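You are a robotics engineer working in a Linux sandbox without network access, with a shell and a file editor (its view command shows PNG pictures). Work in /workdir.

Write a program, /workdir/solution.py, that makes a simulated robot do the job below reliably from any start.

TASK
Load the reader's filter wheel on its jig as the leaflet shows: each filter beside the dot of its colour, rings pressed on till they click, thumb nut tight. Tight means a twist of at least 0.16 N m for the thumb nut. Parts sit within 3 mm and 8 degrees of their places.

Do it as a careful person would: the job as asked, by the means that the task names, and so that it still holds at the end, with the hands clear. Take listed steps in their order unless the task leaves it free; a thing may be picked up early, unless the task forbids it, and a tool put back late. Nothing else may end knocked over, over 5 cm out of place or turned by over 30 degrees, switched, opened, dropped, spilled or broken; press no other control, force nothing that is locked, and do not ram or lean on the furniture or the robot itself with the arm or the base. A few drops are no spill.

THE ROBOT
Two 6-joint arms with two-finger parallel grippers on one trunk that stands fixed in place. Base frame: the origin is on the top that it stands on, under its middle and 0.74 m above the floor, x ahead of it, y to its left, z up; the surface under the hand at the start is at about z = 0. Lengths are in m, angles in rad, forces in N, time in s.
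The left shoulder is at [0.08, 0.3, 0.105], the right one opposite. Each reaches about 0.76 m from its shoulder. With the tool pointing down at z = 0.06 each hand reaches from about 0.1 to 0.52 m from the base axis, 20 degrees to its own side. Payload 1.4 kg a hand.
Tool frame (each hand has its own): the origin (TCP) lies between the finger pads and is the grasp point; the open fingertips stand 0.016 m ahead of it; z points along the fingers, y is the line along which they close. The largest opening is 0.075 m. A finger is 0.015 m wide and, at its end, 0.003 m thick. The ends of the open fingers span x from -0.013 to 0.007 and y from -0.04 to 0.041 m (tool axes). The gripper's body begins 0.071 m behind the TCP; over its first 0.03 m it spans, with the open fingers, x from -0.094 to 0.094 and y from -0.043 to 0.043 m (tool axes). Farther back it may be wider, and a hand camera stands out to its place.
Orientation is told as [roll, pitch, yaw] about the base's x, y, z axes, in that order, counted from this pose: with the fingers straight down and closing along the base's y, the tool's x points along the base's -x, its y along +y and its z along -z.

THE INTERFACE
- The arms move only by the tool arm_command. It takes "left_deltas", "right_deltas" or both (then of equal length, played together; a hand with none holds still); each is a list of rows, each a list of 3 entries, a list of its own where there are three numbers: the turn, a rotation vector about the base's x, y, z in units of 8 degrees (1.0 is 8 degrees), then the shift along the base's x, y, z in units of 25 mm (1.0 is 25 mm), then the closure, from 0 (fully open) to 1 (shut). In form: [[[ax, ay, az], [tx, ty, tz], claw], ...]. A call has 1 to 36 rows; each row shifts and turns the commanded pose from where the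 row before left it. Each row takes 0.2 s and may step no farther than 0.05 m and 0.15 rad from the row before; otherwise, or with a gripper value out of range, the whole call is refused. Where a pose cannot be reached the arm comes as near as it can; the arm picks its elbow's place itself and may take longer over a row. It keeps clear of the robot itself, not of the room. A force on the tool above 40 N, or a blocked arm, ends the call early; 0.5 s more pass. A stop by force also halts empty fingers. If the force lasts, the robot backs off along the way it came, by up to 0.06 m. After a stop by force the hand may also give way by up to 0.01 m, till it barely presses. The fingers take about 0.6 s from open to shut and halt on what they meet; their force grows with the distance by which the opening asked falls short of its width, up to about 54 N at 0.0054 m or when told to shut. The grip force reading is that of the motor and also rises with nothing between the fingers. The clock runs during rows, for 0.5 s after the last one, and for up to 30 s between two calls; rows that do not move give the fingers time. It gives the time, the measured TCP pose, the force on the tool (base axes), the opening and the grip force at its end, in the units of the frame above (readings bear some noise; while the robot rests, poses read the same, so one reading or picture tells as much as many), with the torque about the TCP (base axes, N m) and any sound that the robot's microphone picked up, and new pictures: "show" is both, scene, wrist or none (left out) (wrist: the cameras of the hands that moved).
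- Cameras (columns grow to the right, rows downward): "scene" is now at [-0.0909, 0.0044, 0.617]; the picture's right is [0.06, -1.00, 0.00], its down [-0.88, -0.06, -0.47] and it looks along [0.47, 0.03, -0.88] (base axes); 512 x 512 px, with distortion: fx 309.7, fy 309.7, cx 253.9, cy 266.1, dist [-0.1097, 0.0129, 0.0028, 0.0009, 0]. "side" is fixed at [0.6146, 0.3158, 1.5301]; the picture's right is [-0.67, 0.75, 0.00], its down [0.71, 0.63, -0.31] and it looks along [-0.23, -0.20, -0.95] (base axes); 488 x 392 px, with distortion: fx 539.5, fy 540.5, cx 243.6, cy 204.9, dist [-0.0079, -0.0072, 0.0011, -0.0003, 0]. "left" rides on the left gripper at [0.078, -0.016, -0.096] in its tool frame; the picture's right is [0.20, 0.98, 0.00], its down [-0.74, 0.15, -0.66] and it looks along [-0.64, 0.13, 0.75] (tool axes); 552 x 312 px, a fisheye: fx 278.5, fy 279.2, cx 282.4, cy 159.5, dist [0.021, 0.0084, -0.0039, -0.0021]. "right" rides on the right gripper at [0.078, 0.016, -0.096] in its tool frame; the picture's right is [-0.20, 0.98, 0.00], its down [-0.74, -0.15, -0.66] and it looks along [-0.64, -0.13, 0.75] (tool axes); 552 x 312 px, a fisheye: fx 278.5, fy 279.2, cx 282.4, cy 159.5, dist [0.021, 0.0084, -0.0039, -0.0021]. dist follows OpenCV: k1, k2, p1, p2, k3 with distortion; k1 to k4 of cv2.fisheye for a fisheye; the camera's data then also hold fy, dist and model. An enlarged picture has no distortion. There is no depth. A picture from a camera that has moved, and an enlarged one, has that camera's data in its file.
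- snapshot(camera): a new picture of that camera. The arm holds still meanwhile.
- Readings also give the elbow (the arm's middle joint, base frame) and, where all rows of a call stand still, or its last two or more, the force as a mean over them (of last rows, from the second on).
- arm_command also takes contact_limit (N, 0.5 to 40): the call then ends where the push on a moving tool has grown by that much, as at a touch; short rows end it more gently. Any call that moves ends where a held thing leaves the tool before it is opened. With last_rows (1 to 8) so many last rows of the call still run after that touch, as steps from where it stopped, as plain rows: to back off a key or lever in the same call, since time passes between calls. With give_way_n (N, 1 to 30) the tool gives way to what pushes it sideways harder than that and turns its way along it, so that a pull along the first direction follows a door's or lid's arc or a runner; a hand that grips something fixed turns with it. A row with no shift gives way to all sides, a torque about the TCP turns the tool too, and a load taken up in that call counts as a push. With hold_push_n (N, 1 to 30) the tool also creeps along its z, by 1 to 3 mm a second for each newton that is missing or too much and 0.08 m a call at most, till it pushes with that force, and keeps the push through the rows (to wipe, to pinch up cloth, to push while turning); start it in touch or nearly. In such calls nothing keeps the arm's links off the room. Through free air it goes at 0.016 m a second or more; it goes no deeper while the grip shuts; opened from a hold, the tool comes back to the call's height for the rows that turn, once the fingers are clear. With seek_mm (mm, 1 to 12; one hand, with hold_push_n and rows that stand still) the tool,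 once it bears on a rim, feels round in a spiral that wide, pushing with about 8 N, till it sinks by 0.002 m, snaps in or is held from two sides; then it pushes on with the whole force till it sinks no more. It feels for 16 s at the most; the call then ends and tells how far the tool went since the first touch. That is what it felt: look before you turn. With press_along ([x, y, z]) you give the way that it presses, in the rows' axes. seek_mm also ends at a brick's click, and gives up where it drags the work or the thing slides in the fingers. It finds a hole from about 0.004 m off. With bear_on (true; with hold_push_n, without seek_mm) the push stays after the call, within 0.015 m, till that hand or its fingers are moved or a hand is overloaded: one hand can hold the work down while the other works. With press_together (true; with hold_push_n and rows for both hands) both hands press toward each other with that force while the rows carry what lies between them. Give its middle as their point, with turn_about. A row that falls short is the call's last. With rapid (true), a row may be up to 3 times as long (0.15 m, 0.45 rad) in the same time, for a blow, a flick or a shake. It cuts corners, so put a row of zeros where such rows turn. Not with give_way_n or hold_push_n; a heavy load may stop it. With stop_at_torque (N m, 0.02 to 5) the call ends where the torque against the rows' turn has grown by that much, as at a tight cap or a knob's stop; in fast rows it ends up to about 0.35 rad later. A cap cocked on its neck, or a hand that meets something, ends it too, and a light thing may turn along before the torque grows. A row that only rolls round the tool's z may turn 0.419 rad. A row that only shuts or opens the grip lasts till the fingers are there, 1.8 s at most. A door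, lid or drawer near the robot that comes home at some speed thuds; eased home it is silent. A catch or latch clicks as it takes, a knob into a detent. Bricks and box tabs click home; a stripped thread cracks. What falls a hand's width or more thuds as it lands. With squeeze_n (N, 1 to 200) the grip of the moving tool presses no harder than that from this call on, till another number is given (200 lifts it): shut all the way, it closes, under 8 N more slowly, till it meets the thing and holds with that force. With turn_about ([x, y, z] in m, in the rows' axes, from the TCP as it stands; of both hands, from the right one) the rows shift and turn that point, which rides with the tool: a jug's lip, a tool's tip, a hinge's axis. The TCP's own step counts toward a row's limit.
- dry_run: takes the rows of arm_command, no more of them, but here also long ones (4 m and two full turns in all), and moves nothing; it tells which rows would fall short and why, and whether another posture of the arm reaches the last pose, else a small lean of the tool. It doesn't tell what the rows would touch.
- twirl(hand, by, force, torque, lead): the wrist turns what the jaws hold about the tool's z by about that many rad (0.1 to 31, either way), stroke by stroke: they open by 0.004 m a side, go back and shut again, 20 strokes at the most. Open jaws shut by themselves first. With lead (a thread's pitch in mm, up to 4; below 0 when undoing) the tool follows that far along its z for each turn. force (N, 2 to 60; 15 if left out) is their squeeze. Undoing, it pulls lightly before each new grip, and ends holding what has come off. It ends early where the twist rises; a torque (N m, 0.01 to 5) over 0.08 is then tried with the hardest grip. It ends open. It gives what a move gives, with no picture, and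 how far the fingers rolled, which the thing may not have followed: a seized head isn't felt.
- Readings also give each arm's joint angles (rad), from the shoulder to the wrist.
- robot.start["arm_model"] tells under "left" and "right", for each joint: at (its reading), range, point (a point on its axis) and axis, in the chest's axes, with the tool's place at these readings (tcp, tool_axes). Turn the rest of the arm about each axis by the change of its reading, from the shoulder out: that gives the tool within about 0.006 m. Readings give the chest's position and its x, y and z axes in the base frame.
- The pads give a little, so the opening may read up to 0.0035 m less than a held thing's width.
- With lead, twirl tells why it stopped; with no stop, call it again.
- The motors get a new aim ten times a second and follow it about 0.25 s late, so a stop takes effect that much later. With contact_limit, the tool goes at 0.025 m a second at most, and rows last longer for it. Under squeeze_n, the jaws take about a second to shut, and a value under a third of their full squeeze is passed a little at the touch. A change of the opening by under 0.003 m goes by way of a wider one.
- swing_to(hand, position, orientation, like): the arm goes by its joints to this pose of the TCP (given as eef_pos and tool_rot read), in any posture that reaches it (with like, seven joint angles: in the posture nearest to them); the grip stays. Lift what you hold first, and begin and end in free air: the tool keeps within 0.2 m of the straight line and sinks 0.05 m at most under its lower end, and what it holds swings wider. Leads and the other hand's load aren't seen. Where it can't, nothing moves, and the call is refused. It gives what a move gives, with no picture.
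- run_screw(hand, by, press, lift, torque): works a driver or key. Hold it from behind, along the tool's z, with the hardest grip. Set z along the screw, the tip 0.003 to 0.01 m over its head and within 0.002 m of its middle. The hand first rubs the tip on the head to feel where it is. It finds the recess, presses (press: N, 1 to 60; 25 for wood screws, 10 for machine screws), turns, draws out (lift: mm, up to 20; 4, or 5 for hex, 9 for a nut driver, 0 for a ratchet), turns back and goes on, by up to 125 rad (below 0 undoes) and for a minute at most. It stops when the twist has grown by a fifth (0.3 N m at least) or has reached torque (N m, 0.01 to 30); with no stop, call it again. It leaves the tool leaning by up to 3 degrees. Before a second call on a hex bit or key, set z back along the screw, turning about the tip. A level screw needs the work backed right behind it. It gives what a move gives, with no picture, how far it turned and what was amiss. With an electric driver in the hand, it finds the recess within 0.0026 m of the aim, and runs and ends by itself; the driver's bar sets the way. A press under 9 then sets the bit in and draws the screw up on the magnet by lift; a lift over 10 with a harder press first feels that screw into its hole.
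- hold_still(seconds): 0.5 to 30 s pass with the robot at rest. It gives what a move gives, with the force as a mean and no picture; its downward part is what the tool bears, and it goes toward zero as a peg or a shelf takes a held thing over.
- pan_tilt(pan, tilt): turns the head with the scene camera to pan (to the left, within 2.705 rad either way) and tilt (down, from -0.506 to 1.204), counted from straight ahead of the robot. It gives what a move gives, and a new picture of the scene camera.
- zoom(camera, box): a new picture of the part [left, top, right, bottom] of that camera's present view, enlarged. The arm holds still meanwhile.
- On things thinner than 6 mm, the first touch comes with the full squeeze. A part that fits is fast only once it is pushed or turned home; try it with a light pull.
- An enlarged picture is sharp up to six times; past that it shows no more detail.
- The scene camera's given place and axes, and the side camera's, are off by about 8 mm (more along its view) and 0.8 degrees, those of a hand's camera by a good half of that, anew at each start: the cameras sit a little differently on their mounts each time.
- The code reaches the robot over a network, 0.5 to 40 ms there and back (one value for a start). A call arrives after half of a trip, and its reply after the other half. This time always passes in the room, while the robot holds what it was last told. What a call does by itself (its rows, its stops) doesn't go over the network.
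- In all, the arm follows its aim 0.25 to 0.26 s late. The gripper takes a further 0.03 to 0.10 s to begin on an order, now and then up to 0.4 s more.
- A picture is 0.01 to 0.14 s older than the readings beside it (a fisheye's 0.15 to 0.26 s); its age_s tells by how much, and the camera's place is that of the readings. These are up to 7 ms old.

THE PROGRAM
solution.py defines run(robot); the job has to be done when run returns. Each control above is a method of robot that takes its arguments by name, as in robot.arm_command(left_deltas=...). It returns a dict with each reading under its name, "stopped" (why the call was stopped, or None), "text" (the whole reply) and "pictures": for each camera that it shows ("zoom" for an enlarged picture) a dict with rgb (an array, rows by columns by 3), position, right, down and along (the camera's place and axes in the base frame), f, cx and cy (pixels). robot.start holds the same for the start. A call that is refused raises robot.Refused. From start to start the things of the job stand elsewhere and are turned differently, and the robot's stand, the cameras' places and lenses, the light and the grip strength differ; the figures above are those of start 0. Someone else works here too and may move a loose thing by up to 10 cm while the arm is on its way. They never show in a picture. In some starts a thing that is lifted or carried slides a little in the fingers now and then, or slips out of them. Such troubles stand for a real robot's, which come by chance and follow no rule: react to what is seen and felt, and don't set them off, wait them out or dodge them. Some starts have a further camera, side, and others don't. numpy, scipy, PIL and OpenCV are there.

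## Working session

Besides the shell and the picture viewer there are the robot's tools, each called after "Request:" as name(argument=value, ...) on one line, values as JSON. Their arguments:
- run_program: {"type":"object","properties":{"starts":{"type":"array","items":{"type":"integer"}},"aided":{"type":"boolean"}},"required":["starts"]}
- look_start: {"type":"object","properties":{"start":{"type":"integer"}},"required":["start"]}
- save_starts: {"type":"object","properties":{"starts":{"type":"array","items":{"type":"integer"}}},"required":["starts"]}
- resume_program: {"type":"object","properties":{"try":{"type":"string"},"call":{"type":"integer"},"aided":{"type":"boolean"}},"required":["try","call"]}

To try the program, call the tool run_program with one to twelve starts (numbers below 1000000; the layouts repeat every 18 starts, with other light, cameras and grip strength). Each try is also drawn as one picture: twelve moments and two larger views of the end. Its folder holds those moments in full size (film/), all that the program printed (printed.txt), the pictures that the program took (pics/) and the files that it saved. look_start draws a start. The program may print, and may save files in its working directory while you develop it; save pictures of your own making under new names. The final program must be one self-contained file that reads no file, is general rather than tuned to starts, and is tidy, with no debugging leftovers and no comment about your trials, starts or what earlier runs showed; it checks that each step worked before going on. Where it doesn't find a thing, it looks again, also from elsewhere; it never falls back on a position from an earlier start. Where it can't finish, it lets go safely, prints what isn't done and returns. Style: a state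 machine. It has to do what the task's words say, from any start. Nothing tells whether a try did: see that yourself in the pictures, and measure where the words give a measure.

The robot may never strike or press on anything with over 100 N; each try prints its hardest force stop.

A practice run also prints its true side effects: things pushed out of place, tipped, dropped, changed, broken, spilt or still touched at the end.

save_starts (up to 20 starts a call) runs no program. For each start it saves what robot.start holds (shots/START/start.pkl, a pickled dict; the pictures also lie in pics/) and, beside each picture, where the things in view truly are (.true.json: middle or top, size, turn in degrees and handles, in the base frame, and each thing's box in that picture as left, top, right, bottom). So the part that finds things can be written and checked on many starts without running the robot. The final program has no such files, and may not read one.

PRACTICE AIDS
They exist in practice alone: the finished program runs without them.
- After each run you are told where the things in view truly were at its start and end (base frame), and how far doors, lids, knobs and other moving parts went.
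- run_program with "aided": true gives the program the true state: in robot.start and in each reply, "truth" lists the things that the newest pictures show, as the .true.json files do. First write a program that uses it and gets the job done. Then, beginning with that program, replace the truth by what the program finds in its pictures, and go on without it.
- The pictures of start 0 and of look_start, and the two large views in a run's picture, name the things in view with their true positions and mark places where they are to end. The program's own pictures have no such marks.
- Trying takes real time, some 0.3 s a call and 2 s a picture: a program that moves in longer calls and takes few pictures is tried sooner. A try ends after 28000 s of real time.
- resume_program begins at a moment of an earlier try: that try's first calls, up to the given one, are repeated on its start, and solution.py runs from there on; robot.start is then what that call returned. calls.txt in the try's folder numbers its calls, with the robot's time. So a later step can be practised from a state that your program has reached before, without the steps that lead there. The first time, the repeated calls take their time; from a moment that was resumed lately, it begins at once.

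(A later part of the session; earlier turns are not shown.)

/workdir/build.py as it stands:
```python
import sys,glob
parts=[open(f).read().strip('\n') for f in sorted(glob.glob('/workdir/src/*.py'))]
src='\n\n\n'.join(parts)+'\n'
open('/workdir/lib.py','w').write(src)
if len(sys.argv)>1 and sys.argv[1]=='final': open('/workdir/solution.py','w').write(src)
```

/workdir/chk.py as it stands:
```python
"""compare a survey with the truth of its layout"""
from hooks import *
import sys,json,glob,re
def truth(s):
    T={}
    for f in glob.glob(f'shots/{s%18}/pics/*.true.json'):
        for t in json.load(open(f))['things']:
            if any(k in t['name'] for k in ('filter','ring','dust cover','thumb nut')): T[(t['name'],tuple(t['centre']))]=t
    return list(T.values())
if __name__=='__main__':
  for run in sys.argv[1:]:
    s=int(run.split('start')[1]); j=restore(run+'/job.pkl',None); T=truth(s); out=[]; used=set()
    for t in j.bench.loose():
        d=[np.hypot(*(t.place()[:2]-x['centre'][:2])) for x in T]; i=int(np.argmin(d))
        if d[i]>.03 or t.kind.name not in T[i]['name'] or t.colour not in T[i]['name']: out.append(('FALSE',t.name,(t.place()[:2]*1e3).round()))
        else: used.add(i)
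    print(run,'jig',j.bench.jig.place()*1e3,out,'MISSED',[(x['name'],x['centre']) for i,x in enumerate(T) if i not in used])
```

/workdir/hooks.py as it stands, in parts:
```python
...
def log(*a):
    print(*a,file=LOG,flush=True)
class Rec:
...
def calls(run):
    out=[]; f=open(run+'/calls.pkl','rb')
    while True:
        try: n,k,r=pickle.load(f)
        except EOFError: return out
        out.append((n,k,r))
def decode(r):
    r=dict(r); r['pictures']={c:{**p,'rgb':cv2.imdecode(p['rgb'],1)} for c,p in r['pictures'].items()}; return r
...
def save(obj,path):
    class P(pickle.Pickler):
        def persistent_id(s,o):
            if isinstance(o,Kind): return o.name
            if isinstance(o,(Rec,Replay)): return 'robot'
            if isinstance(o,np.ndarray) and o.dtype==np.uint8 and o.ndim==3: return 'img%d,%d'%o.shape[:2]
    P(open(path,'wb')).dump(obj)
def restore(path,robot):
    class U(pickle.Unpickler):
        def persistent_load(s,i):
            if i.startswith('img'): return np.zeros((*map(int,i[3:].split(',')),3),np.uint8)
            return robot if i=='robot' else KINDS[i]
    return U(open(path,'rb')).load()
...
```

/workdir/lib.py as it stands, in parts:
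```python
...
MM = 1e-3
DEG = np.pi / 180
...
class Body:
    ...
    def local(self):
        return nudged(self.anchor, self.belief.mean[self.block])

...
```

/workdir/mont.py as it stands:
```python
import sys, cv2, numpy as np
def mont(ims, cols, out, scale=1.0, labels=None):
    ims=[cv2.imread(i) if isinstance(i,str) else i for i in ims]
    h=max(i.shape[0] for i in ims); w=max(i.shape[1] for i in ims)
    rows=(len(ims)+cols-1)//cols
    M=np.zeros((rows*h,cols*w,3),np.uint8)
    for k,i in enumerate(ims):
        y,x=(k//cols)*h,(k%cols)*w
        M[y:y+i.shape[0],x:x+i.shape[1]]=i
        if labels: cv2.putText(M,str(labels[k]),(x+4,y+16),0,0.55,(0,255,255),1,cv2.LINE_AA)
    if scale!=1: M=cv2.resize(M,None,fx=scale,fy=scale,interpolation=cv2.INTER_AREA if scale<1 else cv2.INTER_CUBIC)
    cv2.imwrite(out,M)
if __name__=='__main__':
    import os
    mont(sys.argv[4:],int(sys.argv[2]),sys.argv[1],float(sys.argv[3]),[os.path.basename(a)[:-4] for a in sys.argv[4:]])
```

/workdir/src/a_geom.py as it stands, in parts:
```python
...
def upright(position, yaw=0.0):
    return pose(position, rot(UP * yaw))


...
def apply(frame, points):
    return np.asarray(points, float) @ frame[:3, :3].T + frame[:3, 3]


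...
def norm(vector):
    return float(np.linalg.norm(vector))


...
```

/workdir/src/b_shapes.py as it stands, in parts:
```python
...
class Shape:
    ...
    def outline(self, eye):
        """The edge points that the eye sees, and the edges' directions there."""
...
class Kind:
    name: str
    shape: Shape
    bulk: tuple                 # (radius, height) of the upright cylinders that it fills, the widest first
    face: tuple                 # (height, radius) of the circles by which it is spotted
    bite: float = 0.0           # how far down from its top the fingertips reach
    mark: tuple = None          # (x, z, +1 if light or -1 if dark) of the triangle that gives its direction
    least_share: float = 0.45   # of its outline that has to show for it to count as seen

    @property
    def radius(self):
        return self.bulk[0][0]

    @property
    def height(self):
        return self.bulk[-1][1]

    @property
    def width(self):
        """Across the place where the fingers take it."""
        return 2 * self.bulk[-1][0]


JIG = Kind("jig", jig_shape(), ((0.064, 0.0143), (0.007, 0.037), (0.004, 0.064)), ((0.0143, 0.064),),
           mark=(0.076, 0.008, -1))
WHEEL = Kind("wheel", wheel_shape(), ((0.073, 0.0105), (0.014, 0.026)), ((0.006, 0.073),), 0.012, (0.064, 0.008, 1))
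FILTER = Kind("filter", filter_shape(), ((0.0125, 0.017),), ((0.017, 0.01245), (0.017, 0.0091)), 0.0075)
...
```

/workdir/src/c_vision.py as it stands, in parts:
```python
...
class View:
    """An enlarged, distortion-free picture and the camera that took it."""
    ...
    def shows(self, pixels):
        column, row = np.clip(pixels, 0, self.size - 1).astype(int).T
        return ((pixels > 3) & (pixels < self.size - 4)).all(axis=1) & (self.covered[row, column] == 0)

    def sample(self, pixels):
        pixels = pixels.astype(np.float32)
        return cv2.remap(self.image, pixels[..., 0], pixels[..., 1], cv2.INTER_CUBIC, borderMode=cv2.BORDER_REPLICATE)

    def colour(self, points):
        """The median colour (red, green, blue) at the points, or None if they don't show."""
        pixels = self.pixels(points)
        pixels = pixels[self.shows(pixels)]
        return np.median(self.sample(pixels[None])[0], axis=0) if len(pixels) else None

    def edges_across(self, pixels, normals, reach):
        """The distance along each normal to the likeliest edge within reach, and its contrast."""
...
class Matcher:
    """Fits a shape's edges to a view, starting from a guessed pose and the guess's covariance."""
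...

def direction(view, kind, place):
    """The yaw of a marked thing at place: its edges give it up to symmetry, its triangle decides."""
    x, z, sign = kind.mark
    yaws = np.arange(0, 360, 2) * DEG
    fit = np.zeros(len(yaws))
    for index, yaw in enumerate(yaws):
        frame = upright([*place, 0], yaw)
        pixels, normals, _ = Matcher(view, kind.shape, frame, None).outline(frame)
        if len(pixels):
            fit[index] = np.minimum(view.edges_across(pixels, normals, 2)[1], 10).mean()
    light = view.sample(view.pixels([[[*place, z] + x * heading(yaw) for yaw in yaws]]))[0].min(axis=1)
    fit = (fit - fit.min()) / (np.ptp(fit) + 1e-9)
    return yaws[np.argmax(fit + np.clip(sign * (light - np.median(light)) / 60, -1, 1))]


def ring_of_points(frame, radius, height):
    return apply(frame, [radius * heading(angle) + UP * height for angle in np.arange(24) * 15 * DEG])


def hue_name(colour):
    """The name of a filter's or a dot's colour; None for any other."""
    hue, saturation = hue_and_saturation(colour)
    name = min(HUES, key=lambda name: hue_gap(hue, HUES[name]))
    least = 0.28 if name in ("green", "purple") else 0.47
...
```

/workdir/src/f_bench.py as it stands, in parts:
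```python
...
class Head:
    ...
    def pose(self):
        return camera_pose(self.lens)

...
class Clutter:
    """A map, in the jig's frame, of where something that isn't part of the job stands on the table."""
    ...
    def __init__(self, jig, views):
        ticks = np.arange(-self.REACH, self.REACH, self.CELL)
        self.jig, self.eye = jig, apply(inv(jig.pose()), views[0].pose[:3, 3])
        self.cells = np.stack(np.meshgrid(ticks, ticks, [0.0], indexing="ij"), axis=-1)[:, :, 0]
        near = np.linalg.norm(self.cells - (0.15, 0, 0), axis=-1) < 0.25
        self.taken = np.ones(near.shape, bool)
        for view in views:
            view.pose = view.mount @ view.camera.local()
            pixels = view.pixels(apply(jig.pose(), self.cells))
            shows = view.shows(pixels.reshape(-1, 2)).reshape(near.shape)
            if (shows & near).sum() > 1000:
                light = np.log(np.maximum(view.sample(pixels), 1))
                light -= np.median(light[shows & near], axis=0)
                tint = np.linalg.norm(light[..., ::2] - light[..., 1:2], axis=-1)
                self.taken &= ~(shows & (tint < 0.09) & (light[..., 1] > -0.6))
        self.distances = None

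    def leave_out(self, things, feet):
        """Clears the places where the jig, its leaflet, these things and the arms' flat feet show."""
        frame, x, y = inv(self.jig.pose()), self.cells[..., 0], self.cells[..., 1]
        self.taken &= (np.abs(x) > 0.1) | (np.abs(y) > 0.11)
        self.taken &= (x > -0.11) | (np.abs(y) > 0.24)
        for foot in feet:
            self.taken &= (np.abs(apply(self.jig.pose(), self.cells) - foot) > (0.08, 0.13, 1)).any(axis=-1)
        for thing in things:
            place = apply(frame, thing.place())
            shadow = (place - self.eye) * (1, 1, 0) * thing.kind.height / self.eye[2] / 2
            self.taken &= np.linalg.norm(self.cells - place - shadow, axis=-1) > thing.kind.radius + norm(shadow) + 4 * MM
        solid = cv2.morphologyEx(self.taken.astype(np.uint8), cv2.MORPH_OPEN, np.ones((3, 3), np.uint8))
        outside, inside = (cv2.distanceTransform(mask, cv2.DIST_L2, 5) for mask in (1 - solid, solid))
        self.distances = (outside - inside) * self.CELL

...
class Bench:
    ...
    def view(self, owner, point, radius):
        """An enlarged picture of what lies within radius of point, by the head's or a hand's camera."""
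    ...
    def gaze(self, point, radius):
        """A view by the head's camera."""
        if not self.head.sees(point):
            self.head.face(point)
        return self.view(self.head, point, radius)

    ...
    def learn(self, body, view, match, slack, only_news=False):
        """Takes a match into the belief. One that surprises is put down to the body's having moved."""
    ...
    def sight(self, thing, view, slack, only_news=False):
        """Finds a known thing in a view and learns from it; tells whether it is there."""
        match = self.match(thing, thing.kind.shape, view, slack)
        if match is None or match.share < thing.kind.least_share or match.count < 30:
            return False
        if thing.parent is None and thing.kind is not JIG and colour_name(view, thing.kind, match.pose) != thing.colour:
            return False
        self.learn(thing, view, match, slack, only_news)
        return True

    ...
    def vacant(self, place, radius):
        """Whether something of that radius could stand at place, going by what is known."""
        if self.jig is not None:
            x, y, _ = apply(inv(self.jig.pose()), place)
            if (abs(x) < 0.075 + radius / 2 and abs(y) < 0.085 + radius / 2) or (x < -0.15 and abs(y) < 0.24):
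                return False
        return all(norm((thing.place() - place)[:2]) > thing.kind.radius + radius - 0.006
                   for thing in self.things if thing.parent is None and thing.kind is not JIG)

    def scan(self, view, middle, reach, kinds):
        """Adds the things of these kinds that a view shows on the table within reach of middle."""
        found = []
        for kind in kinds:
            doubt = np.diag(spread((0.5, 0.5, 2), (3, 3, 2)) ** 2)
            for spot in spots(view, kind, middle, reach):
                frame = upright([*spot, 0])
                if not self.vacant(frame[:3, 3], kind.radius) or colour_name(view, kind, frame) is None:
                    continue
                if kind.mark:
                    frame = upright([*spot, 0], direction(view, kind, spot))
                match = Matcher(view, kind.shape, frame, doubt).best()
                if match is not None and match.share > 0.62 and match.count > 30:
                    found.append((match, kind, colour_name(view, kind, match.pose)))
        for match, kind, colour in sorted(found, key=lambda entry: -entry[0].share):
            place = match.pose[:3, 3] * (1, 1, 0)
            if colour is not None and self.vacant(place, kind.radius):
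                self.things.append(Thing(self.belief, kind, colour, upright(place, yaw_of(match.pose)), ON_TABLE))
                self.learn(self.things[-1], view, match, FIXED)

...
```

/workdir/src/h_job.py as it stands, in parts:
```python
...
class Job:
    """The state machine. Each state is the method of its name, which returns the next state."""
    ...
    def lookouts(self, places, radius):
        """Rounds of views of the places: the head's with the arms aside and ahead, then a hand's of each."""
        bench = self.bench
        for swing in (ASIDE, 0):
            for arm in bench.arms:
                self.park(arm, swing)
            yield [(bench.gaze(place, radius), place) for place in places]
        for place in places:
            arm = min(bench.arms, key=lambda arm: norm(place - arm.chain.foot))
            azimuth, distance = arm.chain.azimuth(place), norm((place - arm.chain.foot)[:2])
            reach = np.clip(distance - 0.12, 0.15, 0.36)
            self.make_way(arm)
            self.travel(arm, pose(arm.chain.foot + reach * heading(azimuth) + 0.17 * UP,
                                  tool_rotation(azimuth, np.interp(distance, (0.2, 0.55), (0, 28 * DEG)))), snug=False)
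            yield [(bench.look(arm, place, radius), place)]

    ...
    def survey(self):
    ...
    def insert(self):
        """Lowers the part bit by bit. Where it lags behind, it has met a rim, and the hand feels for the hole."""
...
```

View /workdir/tmp/a.png

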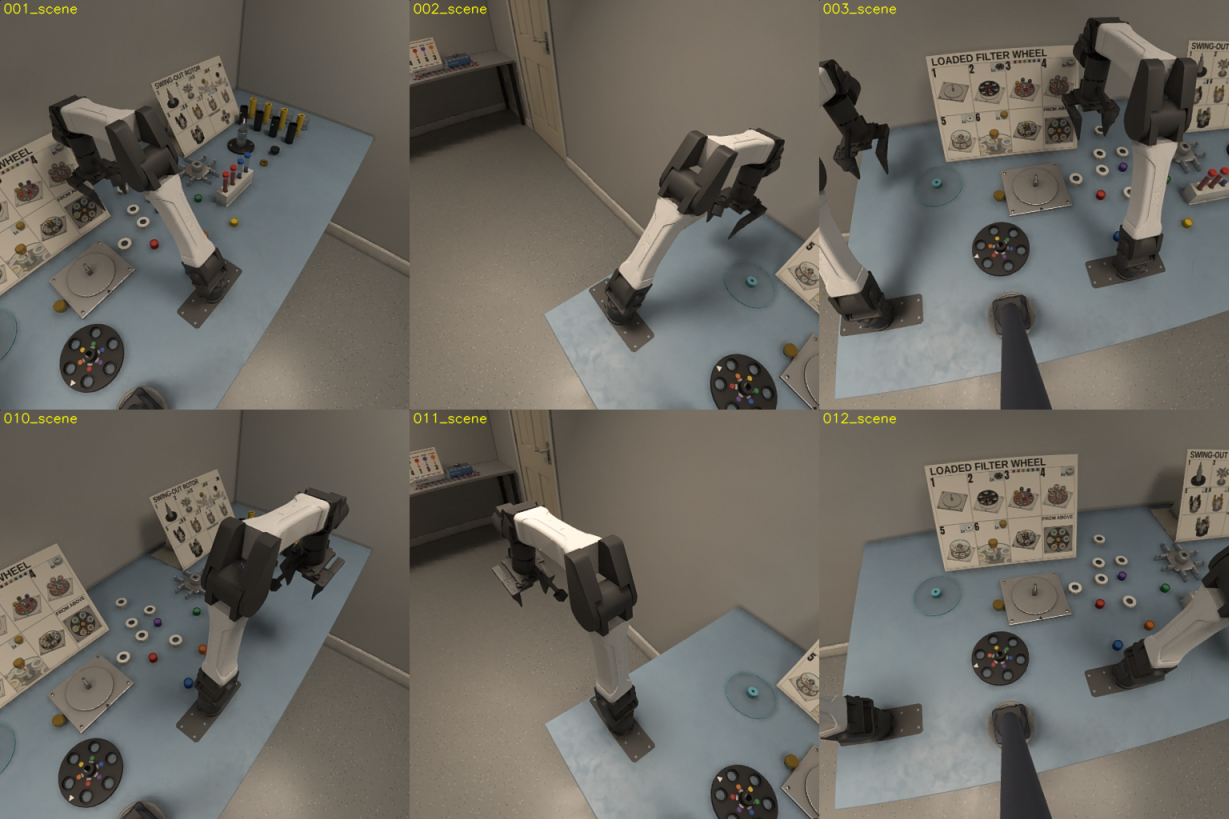

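```bash
cd /workdir && python3 - <<'E'
import re
def sub(f,a,b):
    s=open(f).read(); assert s.count(a)==1,(f,a,s.count(a)); open(f,'w').write(s.replace(a,b))
s=open('src/c_vision.py').read()
i=s.index('def direction('); j=s.index('def ring_of_points')
s=s[:i]+'''def direction(view, kind, place):
    """The yaw of a marked thing at place, as its edges give it: right up to its symmetry."""
    def fit(yaw):
        frame = upright(place, yaw)
        pixels, normals, _ = Matcher(view, kind.shape, frame, None).outline(frame)
        return np.minimum(view.edges_across(pixels, normals, 2)[1], 10).mean() if len(pixels) else 0
    return max(np.arange(0, 360 / kind.mark[3], 2) * DEG, key=fit)


def turn_to_mark(view, kind, frame):
    """By how much the frame has to turn to point at the thing's triangle; None if no triangle stands out."""
    x, z, sign, symmetry = kind.mark
    turns, contrasts = np.arange(symmetry) * 2 * np.pi / symmetry, np.zeros(symmetry)
    for index, turn in enumerate(turns):
        colours = [view.colour(ring_of_points(frame @ upright((0, 0, 0), turn) @ pose((x, y, 0)), 1.2 * MM, z))
                   for y in (0, -0.012, 0.012)]
        if all(colour is not None for colour in colours):
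            contrasts[index] = min(sign * np.log((colours[0].mean() + 10) / (beside.mean() + 10)) for beside in colours[1:])
    second, best = np.sort(contrasts)[-2:]
    return turns[contrasts.argmax()] if best > 0.2 + 2 * max(second, 0) else None


'''+s[j:]
open('src/c_vision.py','w').write(s)
sub('src/b_shapes.py',"mark: tuple = None          # (x, z, +1 if light or -1 if dark) of the triangle that gives its direction",
 "mark: tuple = None          # the triangle that gives its direction: x, z, +1 if light or -1 if dark, places it might have")
sub('src/b_shapes.py',"mark=(0.076, 0.008, -1))","mark=(0.076, 0.008, -1, 2))")
sub('src/b_shapes.py',"(0.064, 0.008, 1))","(0.064, 0.008, 1, 6))")
sub('src/f_bench.py','''                if kind.mark:
                    frame = upright([*spot, 0], direction(view, kind, spot))
                match = Matcher(view, kind.shape, frame, doubt).best()
''','''                if kind.mark:
                    frame = upright(frame[:3, 3], direction(view, kind, frame[:3, 3]))
                match = Matcher(view, kind.shape, frame, doubt).best()
                if match is not None and kind.mark:
                    turn = turn_to_mark(view, kind, match.pose)
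                    match = None if turn is None else Matcher(view, kind.shape, frame @ upright((0, 0, 0), turn), doubt).best()
''')
sub('src/f_bench.py','''            return False
        self.learn(thing, view, match, slack, only_news)''','''            return False
        if thing.kind.mark and turn_to_mark(view, thing.kind, match.pose):
            return False
        self.learn(thing, view, match, slack, only_news)''')
sub('src/f_bench.py','''                   for thing in self.things if thing.parent is None and thing.kind is not JIG)''','''                   for thing in self.things if thing.parent is None and thing is not self.jig)''')
sub('src/h_job.py','yield [(bench.gaze(place, radius), place) for place in places]','yield ((bench.gaze(place, radius), place) for place in places)')
sub('src/h_job.py','''                view.pose = view.mount @ view.camera.local()
''','')
E
python3 build.py; cat > solution.py <<'E'
import sys
sys.path.insert(0,'/workdir')
from hooks import *
def run(robot):
    job=Job(Rec(robot)); job.survey(); save(job,'job.pkl')
E
cat cl.py; ls runs/024_start10; cat replay.py
```

```text
from hooks import *
import sys
outs=[]
for run in sys.argv[1:]:
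    b=restore(run+'/bench.pkl',None); views=[]
    for n,k,r in calls(run):
        if n=='pan_tilt' and len(views)<6:
            lens=decode(r)['pictures']['scene']; b.head.lens=lens
            K=np.array([[lens["f"], 0, lens["cx"]], [0, lens["f"], lens["cy"]], [0, 0, 1]])
            views.append(View({**lens,'rgb':cv2.undistort(lens['rgb'],K,np.array(lens['dist']))},b.head.camera))
    c=Clutter(b.jig,views); raw=c.taken.copy(); c.leave_out(b.things,[a.chain.foot for a in b.arms])
    outs.append(cv2.resize((raw*90+(c.distances<0)*165).astype(np.uint8)[170:370,100:450],None,fx=1.5,fy=1.5))
while len(outs)%3: outs.append(outs[0]*0)
cv2.imwrite('tmp/a.png',np.vstack([np.hstack(outs[i:i+3]) for i in range(0,len(outs),3)]))
calls.pkl
calls.txt
clutter.png
film
film.png
job.pkl
log.txt
ov
pics
printed.txt
solution.py
import sys,os,importlib.util
import hooks
from hooks import *
def replay(run,sol=None,quiet=True,draw=False):
    hooks.DRAW=draw; hooks.OUT='/workdir/tmp/ov'; hooks.LOG=open('/workdir/tmp/replay.txt','a' if quiet=='a' else 'w') if quiet else None
    R=Replay(run)
    src=open(sol or run+'/solution.py').read().replace('robot=Rec(robot)','pass').replace("save(b,","(b,").replace('robot.n=Rec.count=','_=')
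    g={}; exec(src,g)
    try: g['run'](R)
    except Done as e: print('replay ended',e)
def collect(runs):
    out=[]; old=Matcher.best
    def best(s):
        m=old(s)
        if m is not None and id(s.shape) in NAMES and m.share>.35:
            v=s.view; out.append(dict(kind=NAMES[id(s.shape)],img=v.image.astype(np.float16),cov=v.covered,f=v.f,c=v.centre,rel=inv(v.pose)@m.pose,n=Rec.count,run=run,share=m.share,hand=isinstance(v.camera.parent,Arm)))
        return m
    Matcher.best=best
    for run in runs: replay(run)
    Matcher.best=old
    return out
```

Request:
run_program(starts=[3,10,5,6,7,9])

```text
start 3: the program ran to its end; ended at 34 s after 26 calls; force stops 0; side effects: none; picture: runs/025_start3/film.png
truly, at the start (base frame, m): filter wheel middle [0.252, 0.205, 0.013], turned -33.0 degrees; purple filter middle [0.323, -0.201, 0.009], turned 154.0 degrees; blue filter middle [0.228, -0.108, 0.009], turned 132.0 degrees; green filter middle [0.26, -0.38, 0.009], turned 6.0 degrees; yellow filter middle [0.244, -0.175, 0.009], turned -109.0 degrees; orange filter middle [0.294, -0.308, 0.009], turned 163.0 degrees; red filter middle [0.212, -0.029, 0.009], turned 77.0 degrees; dust cover middle [0.395, 0.408, 0.009], turned 85.0 degrees; retaining ring middle [0.365, -0.094, 0.008], turned -33.0 degrees; retaining ring middle [0.407, -0.242, 0.008], turned -99.0 degrees; retaining ring middle [0.418, -0.324, 0.008], turned 98.0 degrees; retaining ring middle [0.471, -0.104, 0.008], turned 67.0 degrees; retaining ring middle [0.504, -0.232, 0.008], turned -152.0 degrees; retaining ring middle [0.556, -0.329, 0.008], turned -119.0 degrees; thumb nut middle [0.481, 0.115, 0.012], turned -66.0 degrees; red sample tube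 middle [0.268, -0.431, 0.065], turned -90.0 degrees
truly, at the end (base frame, m): filter wheel middle [0.252, 0.205, 0.013], turned -33.0 degrees; purple filter middle [0.323, -0.201, 0.009], turned 154.0 degrees; blue filter middle [0.228, -0.108, 0.009], turned 132.0 degrees; yellow filter middle [0.244, -0.175, 0.009], turned -109.0 degrees; orange filter middle [0.294, -0.308, 0.009], turned 163.0 degrees; red filter middle [0.212, -0.029, 0.009], turned 77.0 degrees; dust cover middle [0.395, 0.408, 0.009], turned 85.0 degrees; retaining ring middle [0.365, -0.094, 0.008], turned -33.0 degrees; retaining ring middle [0.407, -0.242, 0.008], turned -99.0 degrees; retaining ring middle [0.418, -0.324, 0.008], turned 98.0 degrees; retaining ring middle [0.471, -0.104, 0.008], turned 67.0 degrees; retaining ring middle [0.504, -0.232, 0.008], turned -152.0 degrees; retaining ring middle [0.556, -0.329, 0.008], turned -119.0 degrees; thumb nut middle [0.481, 0.115, 0.012], turned -66.0 degrees; blue sample tube middle [0.268, -0.557, 0.065], turned -90.0 degrees; blue sample tube middle [0.268, -0.515, 0.065], turned -90.0 degrees

start 10: the program ran to its end; ended at 59 s after 38 calls; force stops 0; side effects: none; picture: runs/025_start10/film.png
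truly, at the start (base frame, m): filter wheel middle [0.172, -0.003, 0.013], turned -169.0 degrees; purple filter middle [0.359, -0.415, 0.009], turned 16.0 degrees; blue filter middle [0.14, -0.308, 0.009], turned 13.0 degrees; green filter middle [0.29, -0.531, 0.009], turned -5.0 degrees; yellow filter middle [0.137, -0.52, 0.009], turned -56.0 degrees; orange filter middle [0.178, -0.42, 0.009], turned -16.0 degrees; red filter middle [0.273, -0.308, 0.009], turned -12.0 degrees; dust cover middle [0.406, 0.15, 0.009], turned -73.0 degrees; retaining ring middle [0.34, -0.254, 0.008], turned 102.0 degrees; retaining ring middle [0.262, -0.395, 0.008], turned -121.0 degrees; retaining ring middle [0.417, -0.437, 0.008], turned 153.0 degrees; retaining ring middle [0.356, -0.343, 0.008], turned -114.0 degrees; retaining ring middle [0.422, -0.359, 0.008], turned -75.0 degrees; retaining ring middle [0.525, -0.402, 0.008], turned 129.0 degrees; thumb nut middle [0.322, -0.023, 0.012], turned -24.0 degrees; wheel leaflet middle [0.572, -0.095, 0.133], turned -94.0 degrees
truly, at the end (base frame, m): filter wheel middle [0.172, -0.003, 0.013], turned -169.0 degrees; purple filter middle [0.359, -0.415, 0.009], turned 16.0 degrees; blue filter middle [0.14, -0.308, 0.009], turned 13.0 degrees; green filter middle [0.29, -0.531, 0.009], turned -5.0 degrees; yellow filter middle [0.137, -0.52, 0.009], turned -56.0 degrees; orange filter middle [0.178, -0.42, 0.009], turned -16.0 degrees; red filter middle [0.273, -0.308, 0.009], turned -12.0 degrees; dust cover middle [0.406, 0.15, 0.009], turned -73.0 degrees; retaining ring middle [0.34, -0.254, 0.008], turned 102.0 degrees; retaining ring middle [0.262, -0.395, 0.008], turned -121.0 degrees; retaining ring middle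 [0.417, -0.437, 0.008], turned 153.0 degrees; retaining ring middle [0.356, -0.343, 0.008], turned -114.0 degrees; retaining ring middle [0.422, -0.359, 0.008], turned -75.0 degrees; retaining ring middle [0.525, -0.402, 0.008], turned 129.0 degrees; thumb nut middle [0.322, -0.023, 0.012], turned -24.0 degrees; wheel leaflet middle [0.572, -0.095, 0.133], turned -94.0 degrees

start 5: the program ran to its end; ended at 35 s after 26 calls; force stops 0; side effects: none; picture: runs/025_start5/film.png
truly, at the start (base frame, m): filter wheel middle [0.316, 0.212, 0.013], turned -72.0 degrees; purple filter middle [0.251, -0.137, 0.009], turned -130.0 degrees; blue filter middle [0.227, 0.046, 0.009], turned -102.0 degrees; green filter middle [0.238, -0.316, 0.009], turned 22.0 degrees; yellow filter middle [0.221, -0.186, 0.009], turned 174.0 degrees; orange filter middle [0.103, -0.182, 0.009], turned 95.0 degrees; red filter middle [0.272, -0.009, 0.009], turned 69.0 degrees; dust cover middle [0.523, 0.378, 0.009], turned -25.0 degrees; retaining ring middle [0.345, -0.09, 0.008], turned 124.0 degrees; retaining ring middle [0.33, -0.207, 0.008], turned 70.0 degrees; retaining ring middle [0.397, -0.23, 0.008], turned -85.0 degrees; retaining ring middle [0.467, -0.116, 0.008], turned 156.0 degrees; retaining ring middle [0.478, -0.19, 0.008], turned -128.0 degrees; retaining ring middle [0.528, -0.292, 0.008], turned -133.0 degrees; thumb nut middle [0.466, 0.161, 0.012], turned 55.0 degrees; red sample tube middle [0.268, -0.431, 0.065], turned -90.0 degrees
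truly, at the end (base frame, m): filter wheel middle [0.316, 0.212, 0.013], turned -72.0 degrees; purple filter middle [0.251, -0.137, 0.009], turned -130.0 degrees; blue filter middle [0.227, 0.046, 0.009], turned -102.0 degrees; green filter middle [0.238, -0.316, 0.009], turned 22.0 degrees; yellow filter middle [0.221, -0.186, 0.009], turned 174.0 degrees; orange filter middle [0.103, -0.182, 0.009], turned 95.0 degrees; red filter middle [0.272, -0.009, 0.009], turned 69.0 degrees; dust cover middle [0.523, 0.378, 0.009], turned -25.0 degrees; retaining ring middle [0.345, -0.09, 0.008], turned 124.0 degrees; retaining ring middle [0.33, -0.207, 0.008], turned 70.0 degrees; retaining ring middle [0.397, -0.23, 0.008], turned -85.0 degrees; retaining ring middle [0.467, -0.116, 0.008], turned 156.0 degrees; retaining ring middle [0.478, -0.19, 0.008], turned -128.0 degrees; retaining ring middle [0.528, -0.292, 0.008], turned -133.0 degrees; thumb nut middle [0.466, 0.161, 0.012], turned 55.0 degrees; blue sample tube middle [0.268, -0.557, 0.065], turned -90.0 degrees

start 6: the program ran to its end; ended at 35 s after 26 calls; force stops 0; side effects: none; picture: runs/025_start6/film.png
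truly, at the start (base frame, m): filter wheel middle [0.253, 0.225, 0.013], turned -52.0 degrees; purple filter middle [0.207, -0.08, 0.009], turned 22.0 degrees; blue filter middle [0.289, -0.062, 0.009], turned -82.0 degrees; green filter middle [0.342, -0.371, 0.009], turned 101.0 degrees; yellow filter middle [0.207, -0.328, 0.009], turned 141.0 degrees; orange filter middle [0.125, -0.18, 0.009], turned -43.0 degrees; red filter middle [0.252, -0.146, 0.009], turned -140.0 degrees; dust cover middle [0.562, 0.389, 0.009], turned -44.0 degrees; retaining ring middle [0.324, -0.153, 0.008], turned -86.0 degrees; retaining ring middle [0.395, -0.183, 0.008], turned -102.0 degrees; retaining ring middle [0.409, -0.252, 0.008], turned -74.0 degrees; retaining ring middle [0.415, -0.118, 0.008], turned 106.0 degrees; retaining ring middle [0.497, -0.26, 0.008], turned 169.0 degrees; retaining ring middle [0.585, -0.291, 0.008], turned -163.0 degrees; thumb nut middle [0.425, 0.171, 0.012], turned 43.0 degrees; red sample tube middle [0.268, -0.431, 0.065], turned -90.0 degrees
truly, at the end (base frame, m): filter wheel middle [0.253, 0.225, 0.013], turned -52.0 degrees; purple filter middle [0.207, -0.08, 0.009], turned 22.0 degrees; blue filter middle [0.289, -0.062, 0.009], turned -82.0 degrees; green filter middle [0.342, -0.371, 0.009], turned 101.0 degrees; yellow filter middle [0.207, -0.328, 0.009], turned 141.0 degrees; orange filter middle [0.125, -0.18, 0.009], turned -43.0 degrees; red filter middle [0.252, -0.146, 0.009], turned -140.0 degrees; dust cover middle [0.562, 0.389, 0.009], turned -44.0 degrees; retaining ring middle [0.324, -0.153, 0.008], turned -86.0 degrees; retaining ring middle [0.395, -0.183, 0.008], turned -102.0 degrees; retaining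 ring middle [0.409, -0.252, 0.008], turned -74.0 degrees; retaining ring middle [0.415, -0.118, 0.008], turned 106.0 degrees; retaining ring middle [0.497, -0.26, 0.008], turned 169.0 degrees; retaining ring middle [0.585, -0.291, 0.008], turned -163.0 degrees; thumb nut middle [0.425, 0.171, 0.012], turned 43.0 degrees; tube block middle [0.267, -0.495, 0.025], turned -90.0 degrees

start 7: the program ran to its end; ended at 34 s after 26 calls; force stops 0; side effects: none; picture: runs/025_start7/film.png
truly, at the start (base frame, m): filter wheel middle [0.26, 0.251, 0.013], turned -42.0 degrees; purple filter middle [0.293, -0.184, 0.009], turned 76.0 degrees; blue filter middle [0.218, -0.089, 0.009], turned 136.0 degrees; green filter middle [0.299, -0.32, 0.009], turned -50.0 degrees; yellow filter middle [0.236, -0.236, 0.009], turned -60.0 degrees; orange filter middle [0.345, -0.24, 0.009], turned -93.0 degrees; red filter middle [0.258, 0.013, 0.009], turned 71.0 degrees; dust cover middle [0.464, 0.37, 0.009], turned 93.0 degrees; retaining ring middle [0.329, -0.11, 0.008], turned -63.0 degrees; retaining ring middle [0.408, -0.225, 0.008], turned -96.0 degrees; retaining ring middle [0.359, -0.362, 0.008], turned -68.0 degrees; retaining ring middle [0.403, -0.123, 0.008], turned 39.0 degrees; retaining ring middle [0.526, -0.284, 0.008], turned -22.0 degrees; retaining ring middle [0.475, -0.181, 0.008], turned 51.0 degrees; thumb nut middle [0.428, 0.133, 0.012], turned -176.0 degrees; red sample tube middle [0.268, -0.431, 0.065], turned -90.0 degrees
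truly, at the end (base frame, m): filter wheel middle [0.26, 0.251, 0.013], turned -42.0 degrees; purple filter middle [0.293, -0.184, 0.009], turned 76.0 degrees; blue filter middle [0.218, -0.089, 0.009], turned 136.0 degrees; green filter middle [0.299, -0.32, 0.009], turned -50.0 degrees; yellow filter middle [0.236, -0.236, 0.009], turned -60.0 degrees; orange filter middle [0.345, -0.24, 0.009], turned -93.0 degrees; red filter middle [0.258, 0.013, 0.009], turned 71.0 degrees; dust cover middle [0.464, 0.37, 0.009], turned 93.0 degrees; retaining ring middle [0.329, -0.11, 0.008], turned -63.0 degrees; retaining ring middle [0.408, -0.225, 0.008], turned -96.0 degrees; retaining ring middle [0.359, -0.362, 0.008], turned -68.0 degrees; retaining ring middle [0.403, -0.123, 0.008], turned 39.0 degrees; retaining ring middle [0.526, -0.284, 0.008], turned -22.0 degrees; retaining ring middle [0.475, -0.181, 0.008], turned 51.0 degrees; thumb nut middle [0.428, 0.133, 0.012], turned -176.0 degrees; tube block middle [0.267, -0.495, 0.025], turned -90.0 degrees

start 9: the program ran to its end; ended at 34 s after 26 calls; force stops 0; side effects: none; picture: runs/025_start9/film.png
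truly, at the start (base frame, m): filter wheel middle [0.242, 0.241, 0.013], turned -141.0 degrees; purple filter middle [0.283, -0.117, 0.009], turned 31.0 degrees; blue filter middle [0.159, -0.135, 0.009], turned -165.0 degrees; green filter middle [0.326, -0.37, 0.009], turned 8.0 degrees; yellow filter middle [0.167, -0.201, 0.009], turned 31.0 degrees; orange filter middle [0.127, -0.086, 0.009], turned -80.0 degrees; red filter middle [0.284, -0.185, 0.009], turned 56.0 degrees; dust cover middle [0.464, 0.329, 0.009], turned -78.0 degrees; retaining ring middle [0.382, -0.092, 0.008], turned 17.0 degrees; retaining ring middle [0.373, -0.191, 0.008], turned 95.0 degrees; retaining ring middle [0.289, -0.261, 0.008], turned -60.0 degrees; retaining ring middle [0.437, -0.192, 0.008], turned -99.0 degrees; retaining ring middle [0.543, -0.256, 0.008], turned 91.0 degrees; retaining ring middle [0.562, -0.383, 0.008], turned -18.0 degrees; thumb nut middle [0.393, 0.141, 0.012], turned 104.0 degrees; red sample tube middle [0.268, -0.431, 0.065], turned -90.0 degrees
truly, at the end (base frame, m): filter wheel middle [0.242, 0.241, 0.013], turned -141.0 degrees; purple filter middle [0.283, -0.117, 0.009], turned 31.0 degrees; blue filter middle [0.159, -0.135, 0.009], turned -165.0 degrees; green filter middle [0.326, -0.37, 0.009], turned 8.0 degrees; yellow filter middle [0.167, -0.201, 0.009], turned 31.0 degrees; orange filter middle [0.127, -0.086, 0.009], turned -80.0 degrees; red filter middle [0.284, -0.185, 0.009], turned 56.0 degrees; dust cover middle [0.464, 0.329, 0.009], turned -78.0 degrees; retaining ring middle [0.382, -0.092, 0.008], turned 17.0 degrees; retaining ring middle [0.373, -0.191, 0.008], turned 95.0 degrees; retaining ring middle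 [0.289, -0.261, 0.008], turned -60.0 degrees; retaining ring middle [0.437, -0.192, 0.008], turned -99.0 degrees; retaining ring middle [0.543, -0.256, 0.008], turned 91.0 degrees; retaining ring middle [0.562, -0.383, 0.008], turned -18.0 degrees; thumb nut middle [0.393, 0.141, 0.012], turned 104.0 degrees; tube block middle [0.267, -0.495, 0.025], turned -90.0 degrees
```

```bash
cd /workdir && python3 chk.py runs/025_start* && grep -h "FOUND jig\|FOUND wheel" runs/025_start*/log.txt && python3 mont.py tmp/a.png 3 0.8 runs/025_start*/clutter.png && grep -n "jig" runs/025_start10/log.txt | head
```

```text
runs/025_start10 jig [ 338.8  -127.89   -0.15] [] MISSED []
runs/025_start3 jig [387.57  15.83   0.  ] [] MISSED []
runs/025_start5 jig [389.41  14.99  -0.01] [] MISSED []
runs/025_start6 jig [388.58  11.47  -0.12] [] MISSED []
runs/025_start7 jig [390.54  21.82  -0.  ] [] MISSED []
runs/025_start9 jig [386.73   7.98  -0.1 ] [] MISSED []
FOUND jig [ 338.8  -127.89   -0.15] -179.7
FOUND wheel [172.52  -0.7    0.09] 101.4
FOUND jig [387.57  15.83   0.  ] 179.5
FOUND wheel [254.42 204.24   0.  ] -122.8
FOUND jig [389.41  14.99  -0.01] 179.6
FOUND wheel [319.93 207.52   0.04] -162.6
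FOUND jig [388.58  11.47  -0.12] 179.5
FOUND wheel [256.01 219.3    0.09] -142.2
FOUND jig [390.54  21.82  -0.  ] -180.0
FOUND wheel [262.31 254.71   0.08] -132.1
FOUND jig [386.73   7.98  -0.1 ] 179.2
FOUND wheel [244.32 232.97   0.09] 128.6
6:  [11] match jig share 0.92 n 285 at [ 333.47 -136.77   -1.42] d [0.39 0.27 0.22] [ 1.47 -0.3  -1.42] rest [ 0.1  -0.02 -0.14]
7:  [11] match jig share 0.95 n 297 at [ 333.48 -136.78   -1.41] d [0.41 0.26 0.27] [ 1.48 -0.31 -1.41] rest [ 0.1  -0.02 -0.14]
8:  [11] match jig share 0.29 n 90 at [ 501.71 -267.53    0.19] d [-0.1  -0.19  0.74] [-0.29 -1.06  0.19] rest [ 0.27 -0.1  -0.27]
9:  [11] match jig share 0.28 n 81 at [524.81 -41.3   -0.85] d [ 0.16  0.1  -0.99] [-1.19 -0.83 -0.85] rest [ 0.09  0.   -0.1 ]
10:  [11] match jig share 0.40 n 124 at [ 518.84 -164.84    0.22] d [-0.02  0.28  0.14] [ 0.84 -0.37  0.22] rest [-0.12  0.03  0.12]
11:  [17] match jig share 0.23 n 73 at [397.65 129.27   0.54] d [ 0.   -0.43  2.33] [-0.35 -6.26  0.54] rest [-1.33 -0.19  1.53]
12:  [17] match jig share 0.25 n 75 at [591.07  55.66   0.95] d [ 0.05 -0.47 -0.27] [1.07 0.13 0.95] rest [ 1.41  0.1  -1.2 ]
13:  [17] match jig share 0.28 n 87 at [547.5   59.12  -1.95] d [-0.06  0.16  0.79] [-2.5  -0.41 -1.95] rest [ 0.9  -0.04 -0.95]
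14:  [20] match jig share 0.87 n 270 at [ 332.81 -139.19    0.49] d [0.04 0.31 0.02] [-3.08  1.32  0.49] rest [-0.17  0.04  0.24]
38:FOUND jig [ 338.8  -127.89   -0.15] -179.7
```

View /workdir/tmp/a.png

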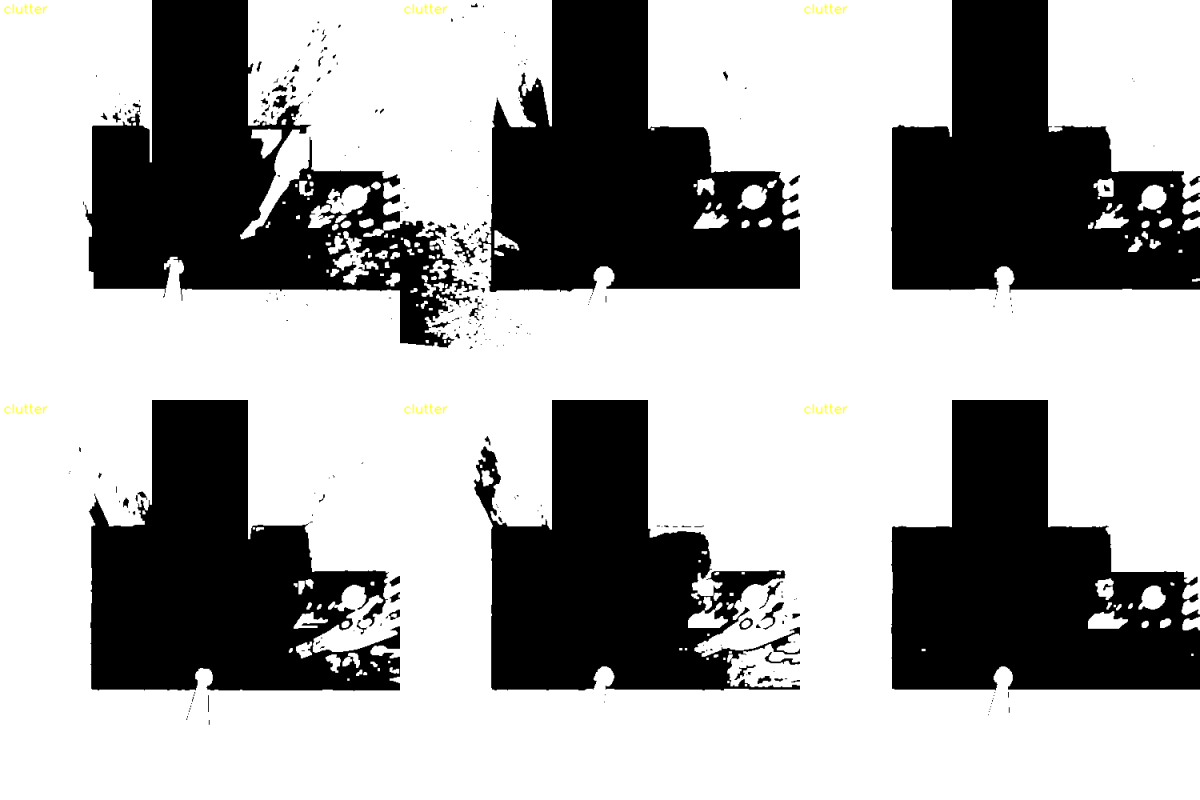

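```bash
cd /workdir && cat > cl.py <<'E'
from hooks import *
import sys
run=sys.argv[1]
b=restore(run+'/job.pkl',None).bench; views=[]
for n,k,r in calls(run):
    if n=='pan_tilt' and len(views)<6:
        lens=decode(r)['pictures']['scene']; b.head.lens=lens
        K=np.array([[lens["f"], 0, lens["cx"]], [0, lens["f"], lens["cy"]], [0, 0, 1]])
        views.append(View({**lens,'rgb':cv2.undistort(lens['rgb'],K,np.array(lens['dist']))},b.head.camera))
outs=[]
for v in views:
    c=Clutter(b.jig,[v]); px=v.pixels(apply(b.jig.pose(),c.cells)); im=np.clip(v.sample(px),0,255).astype(np.uint8)[...,::-1].copy()
    im[c.taken]=im[c.taken]//2+np.uint8([0,0,100])
    outs.append(im[130:400,100:480])
cv2.imwrite('tmp/a.png',np.vstack([np.hstack(outs[i:i+3]) for i in range(0,len(outs),3)]))
E
python3 cl.py runs/025_start10 && echo ok
```

```text
ok
```

View /workdir/tmp/a.png

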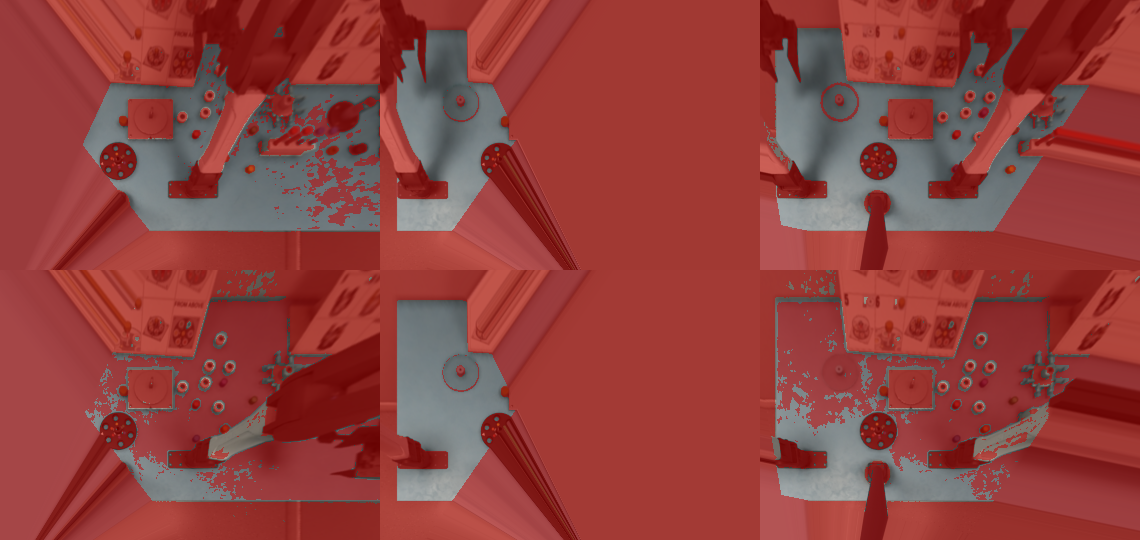

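```bash
cd /workdir && python3 - <<'E'
def sub(f,a,b):
    s=open(f).read(); assert s.count(a)==1,(f,a,s.count(a)); open(f,'w').write(s.replace(a,b))
sub('src/f_bench.py','''                light = np.log(np.maximum(view.sample(pixels), 1))
                light -= np.median(light[shows & near], axis=0)
                tint = np.linalg.norm(light[..., ::2] - light[..., 1:2], axis=-1)
                self.taken &= ~(shows & (tint < 0.09) & (light[..., 1] > -0.6))
        self.distances = None
''','''                self.taken &= ~(shows & self.bare(view.sample(pixels), shows & near))
        self.distances = None

    @staticmethod
    def bare(colours, sample):
        """Which of the colours are the table's, whose tint is the commonest in the sample."""
        light = np.log(np.maximum(colours, 1))
        tints = light[..., ::2] - light[..., 1:2]
        some = tints[sample][::sample.sum() // 500]
        commonest = some[(np.linalg.norm(some - some[:, None], axis=-1) < 0.05).sum(axis=0).argmax()]
        alike = np.linalg.norm(tints - commonest, axis=-1) < 0.09
        return alike & (light[..., 1] > np.median(light[alike & sample, 1]) - 0.6)
''')
sub('src/f_bench.py',"(0.15, 0, 0), axis=-1) < 0.25","(0.1, 0, 0), axis=-1) < 0.22")
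E
python3 build.py; cat > cl2.py <<'E'
from hooks import *
import sys
outs=[]
for run in sys.argv[1:]:
    b=restore(run+'/job.pkl',None).bench; views=[]
    for n,k,r in calls(run):
        if n=='pan_tilt' and len(views)<6:
            lens=decode(r)['pictures']['scene']; b.head.lens=lens
            K=np.array([[lens["f"], 0, lens["cx"]], [0, lens["f"], lens["cy"]], [0, 0, 1]])
            views.append(View({**lens,'rgb':cv2.undistort(lens['rgb'],K,np.array(lens['dist']))},b.head.camera))
    c=Clutter(b.jig,views); raw=c.taken.copy(); c.leave_out(b.things,[a.chain.foot for a in b.arms])
    im=(raw*90+(c.distances<0)*165).astype(np.uint8)[150:380,100:450].copy(); cv2.putText(im,run[-7:],(3,14),0,.5,128,1); outs.append(im)
while len(outs)%4: outs.append(outs[0]*0)
cv2.imwrite('tmp/a.png',np.vstack([np.hstack(outs[i:i+4]) for i in range(0,len(outs),4)]))
E
python3 cl2.py runs/025_start* runs/024_start{1,2,4,8,11,13,17} && echo ok
```

```text
ok
```

View /workdir/tmp/a.png

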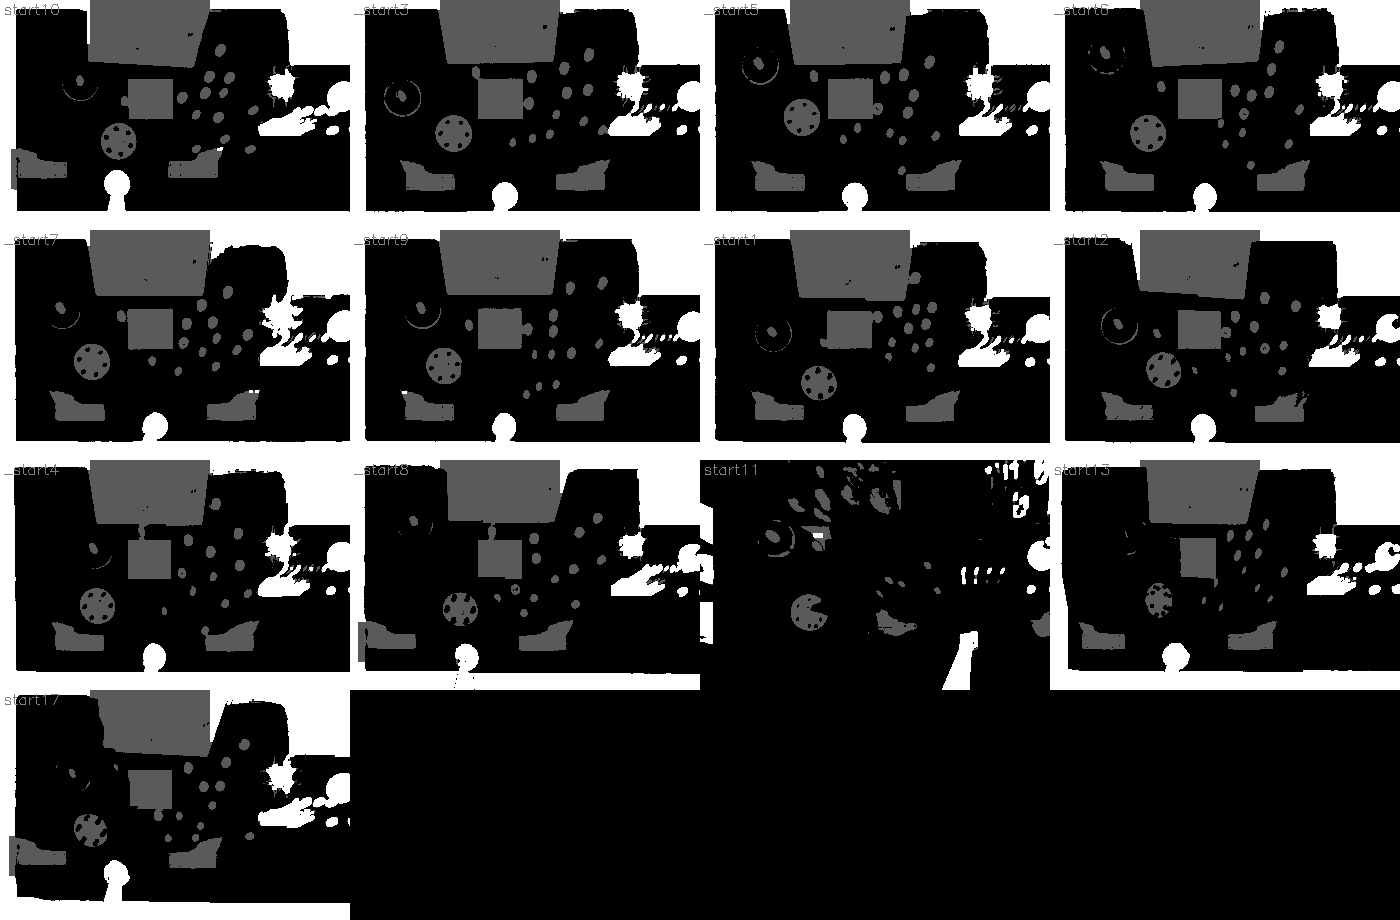

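```bash
cd /workdir && python3 - <<'E'
s=open('src/f_bench.py').read()
i=s.index("        self.taken = np.ones(near.shape, bool)"); j=s.index("    def leave_out")
s=s[:i]+'''        shown, light = [], []
        for view in views:
            view.pose = view.mount @ view.camera.local()
            pixels = view.pixels(apply(jig.pose(), self.cells))
            shown.append(view.shows(pixels.reshape(-1, 2)).reshape(near.shape))
            light.append(np.log(np.maximum(view.sample(pixels), 1)))
        shown, light = np.array(shown), np.array(light)
        tints = light[..., ::2] - light[..., 1:2]
        some = tints[shown & near][::(shown & near).sum() // 800 + 1]
        commonest = some[(np.linalg.norm(some - some[:, None], axis=-1) < 0.05).sum(axis=0).argmax()]
        bare = shown & (np.linalg.norm(tints - commonest, axis=-1) < 0.09)
        self.taken = ~(bare & (light[..., 1] > np.median(light[bare & near, 1]) - 0.6)).any(axis=0)
        self.distances = None

'''+s[j:]
open('src/f_bench.py','w').write(s)
E
python3 build.py; python3 cl2.py runs/025_start* runs/024_start{1,2,4,8,11,13,17} && echo ok
```

```text
ok
```

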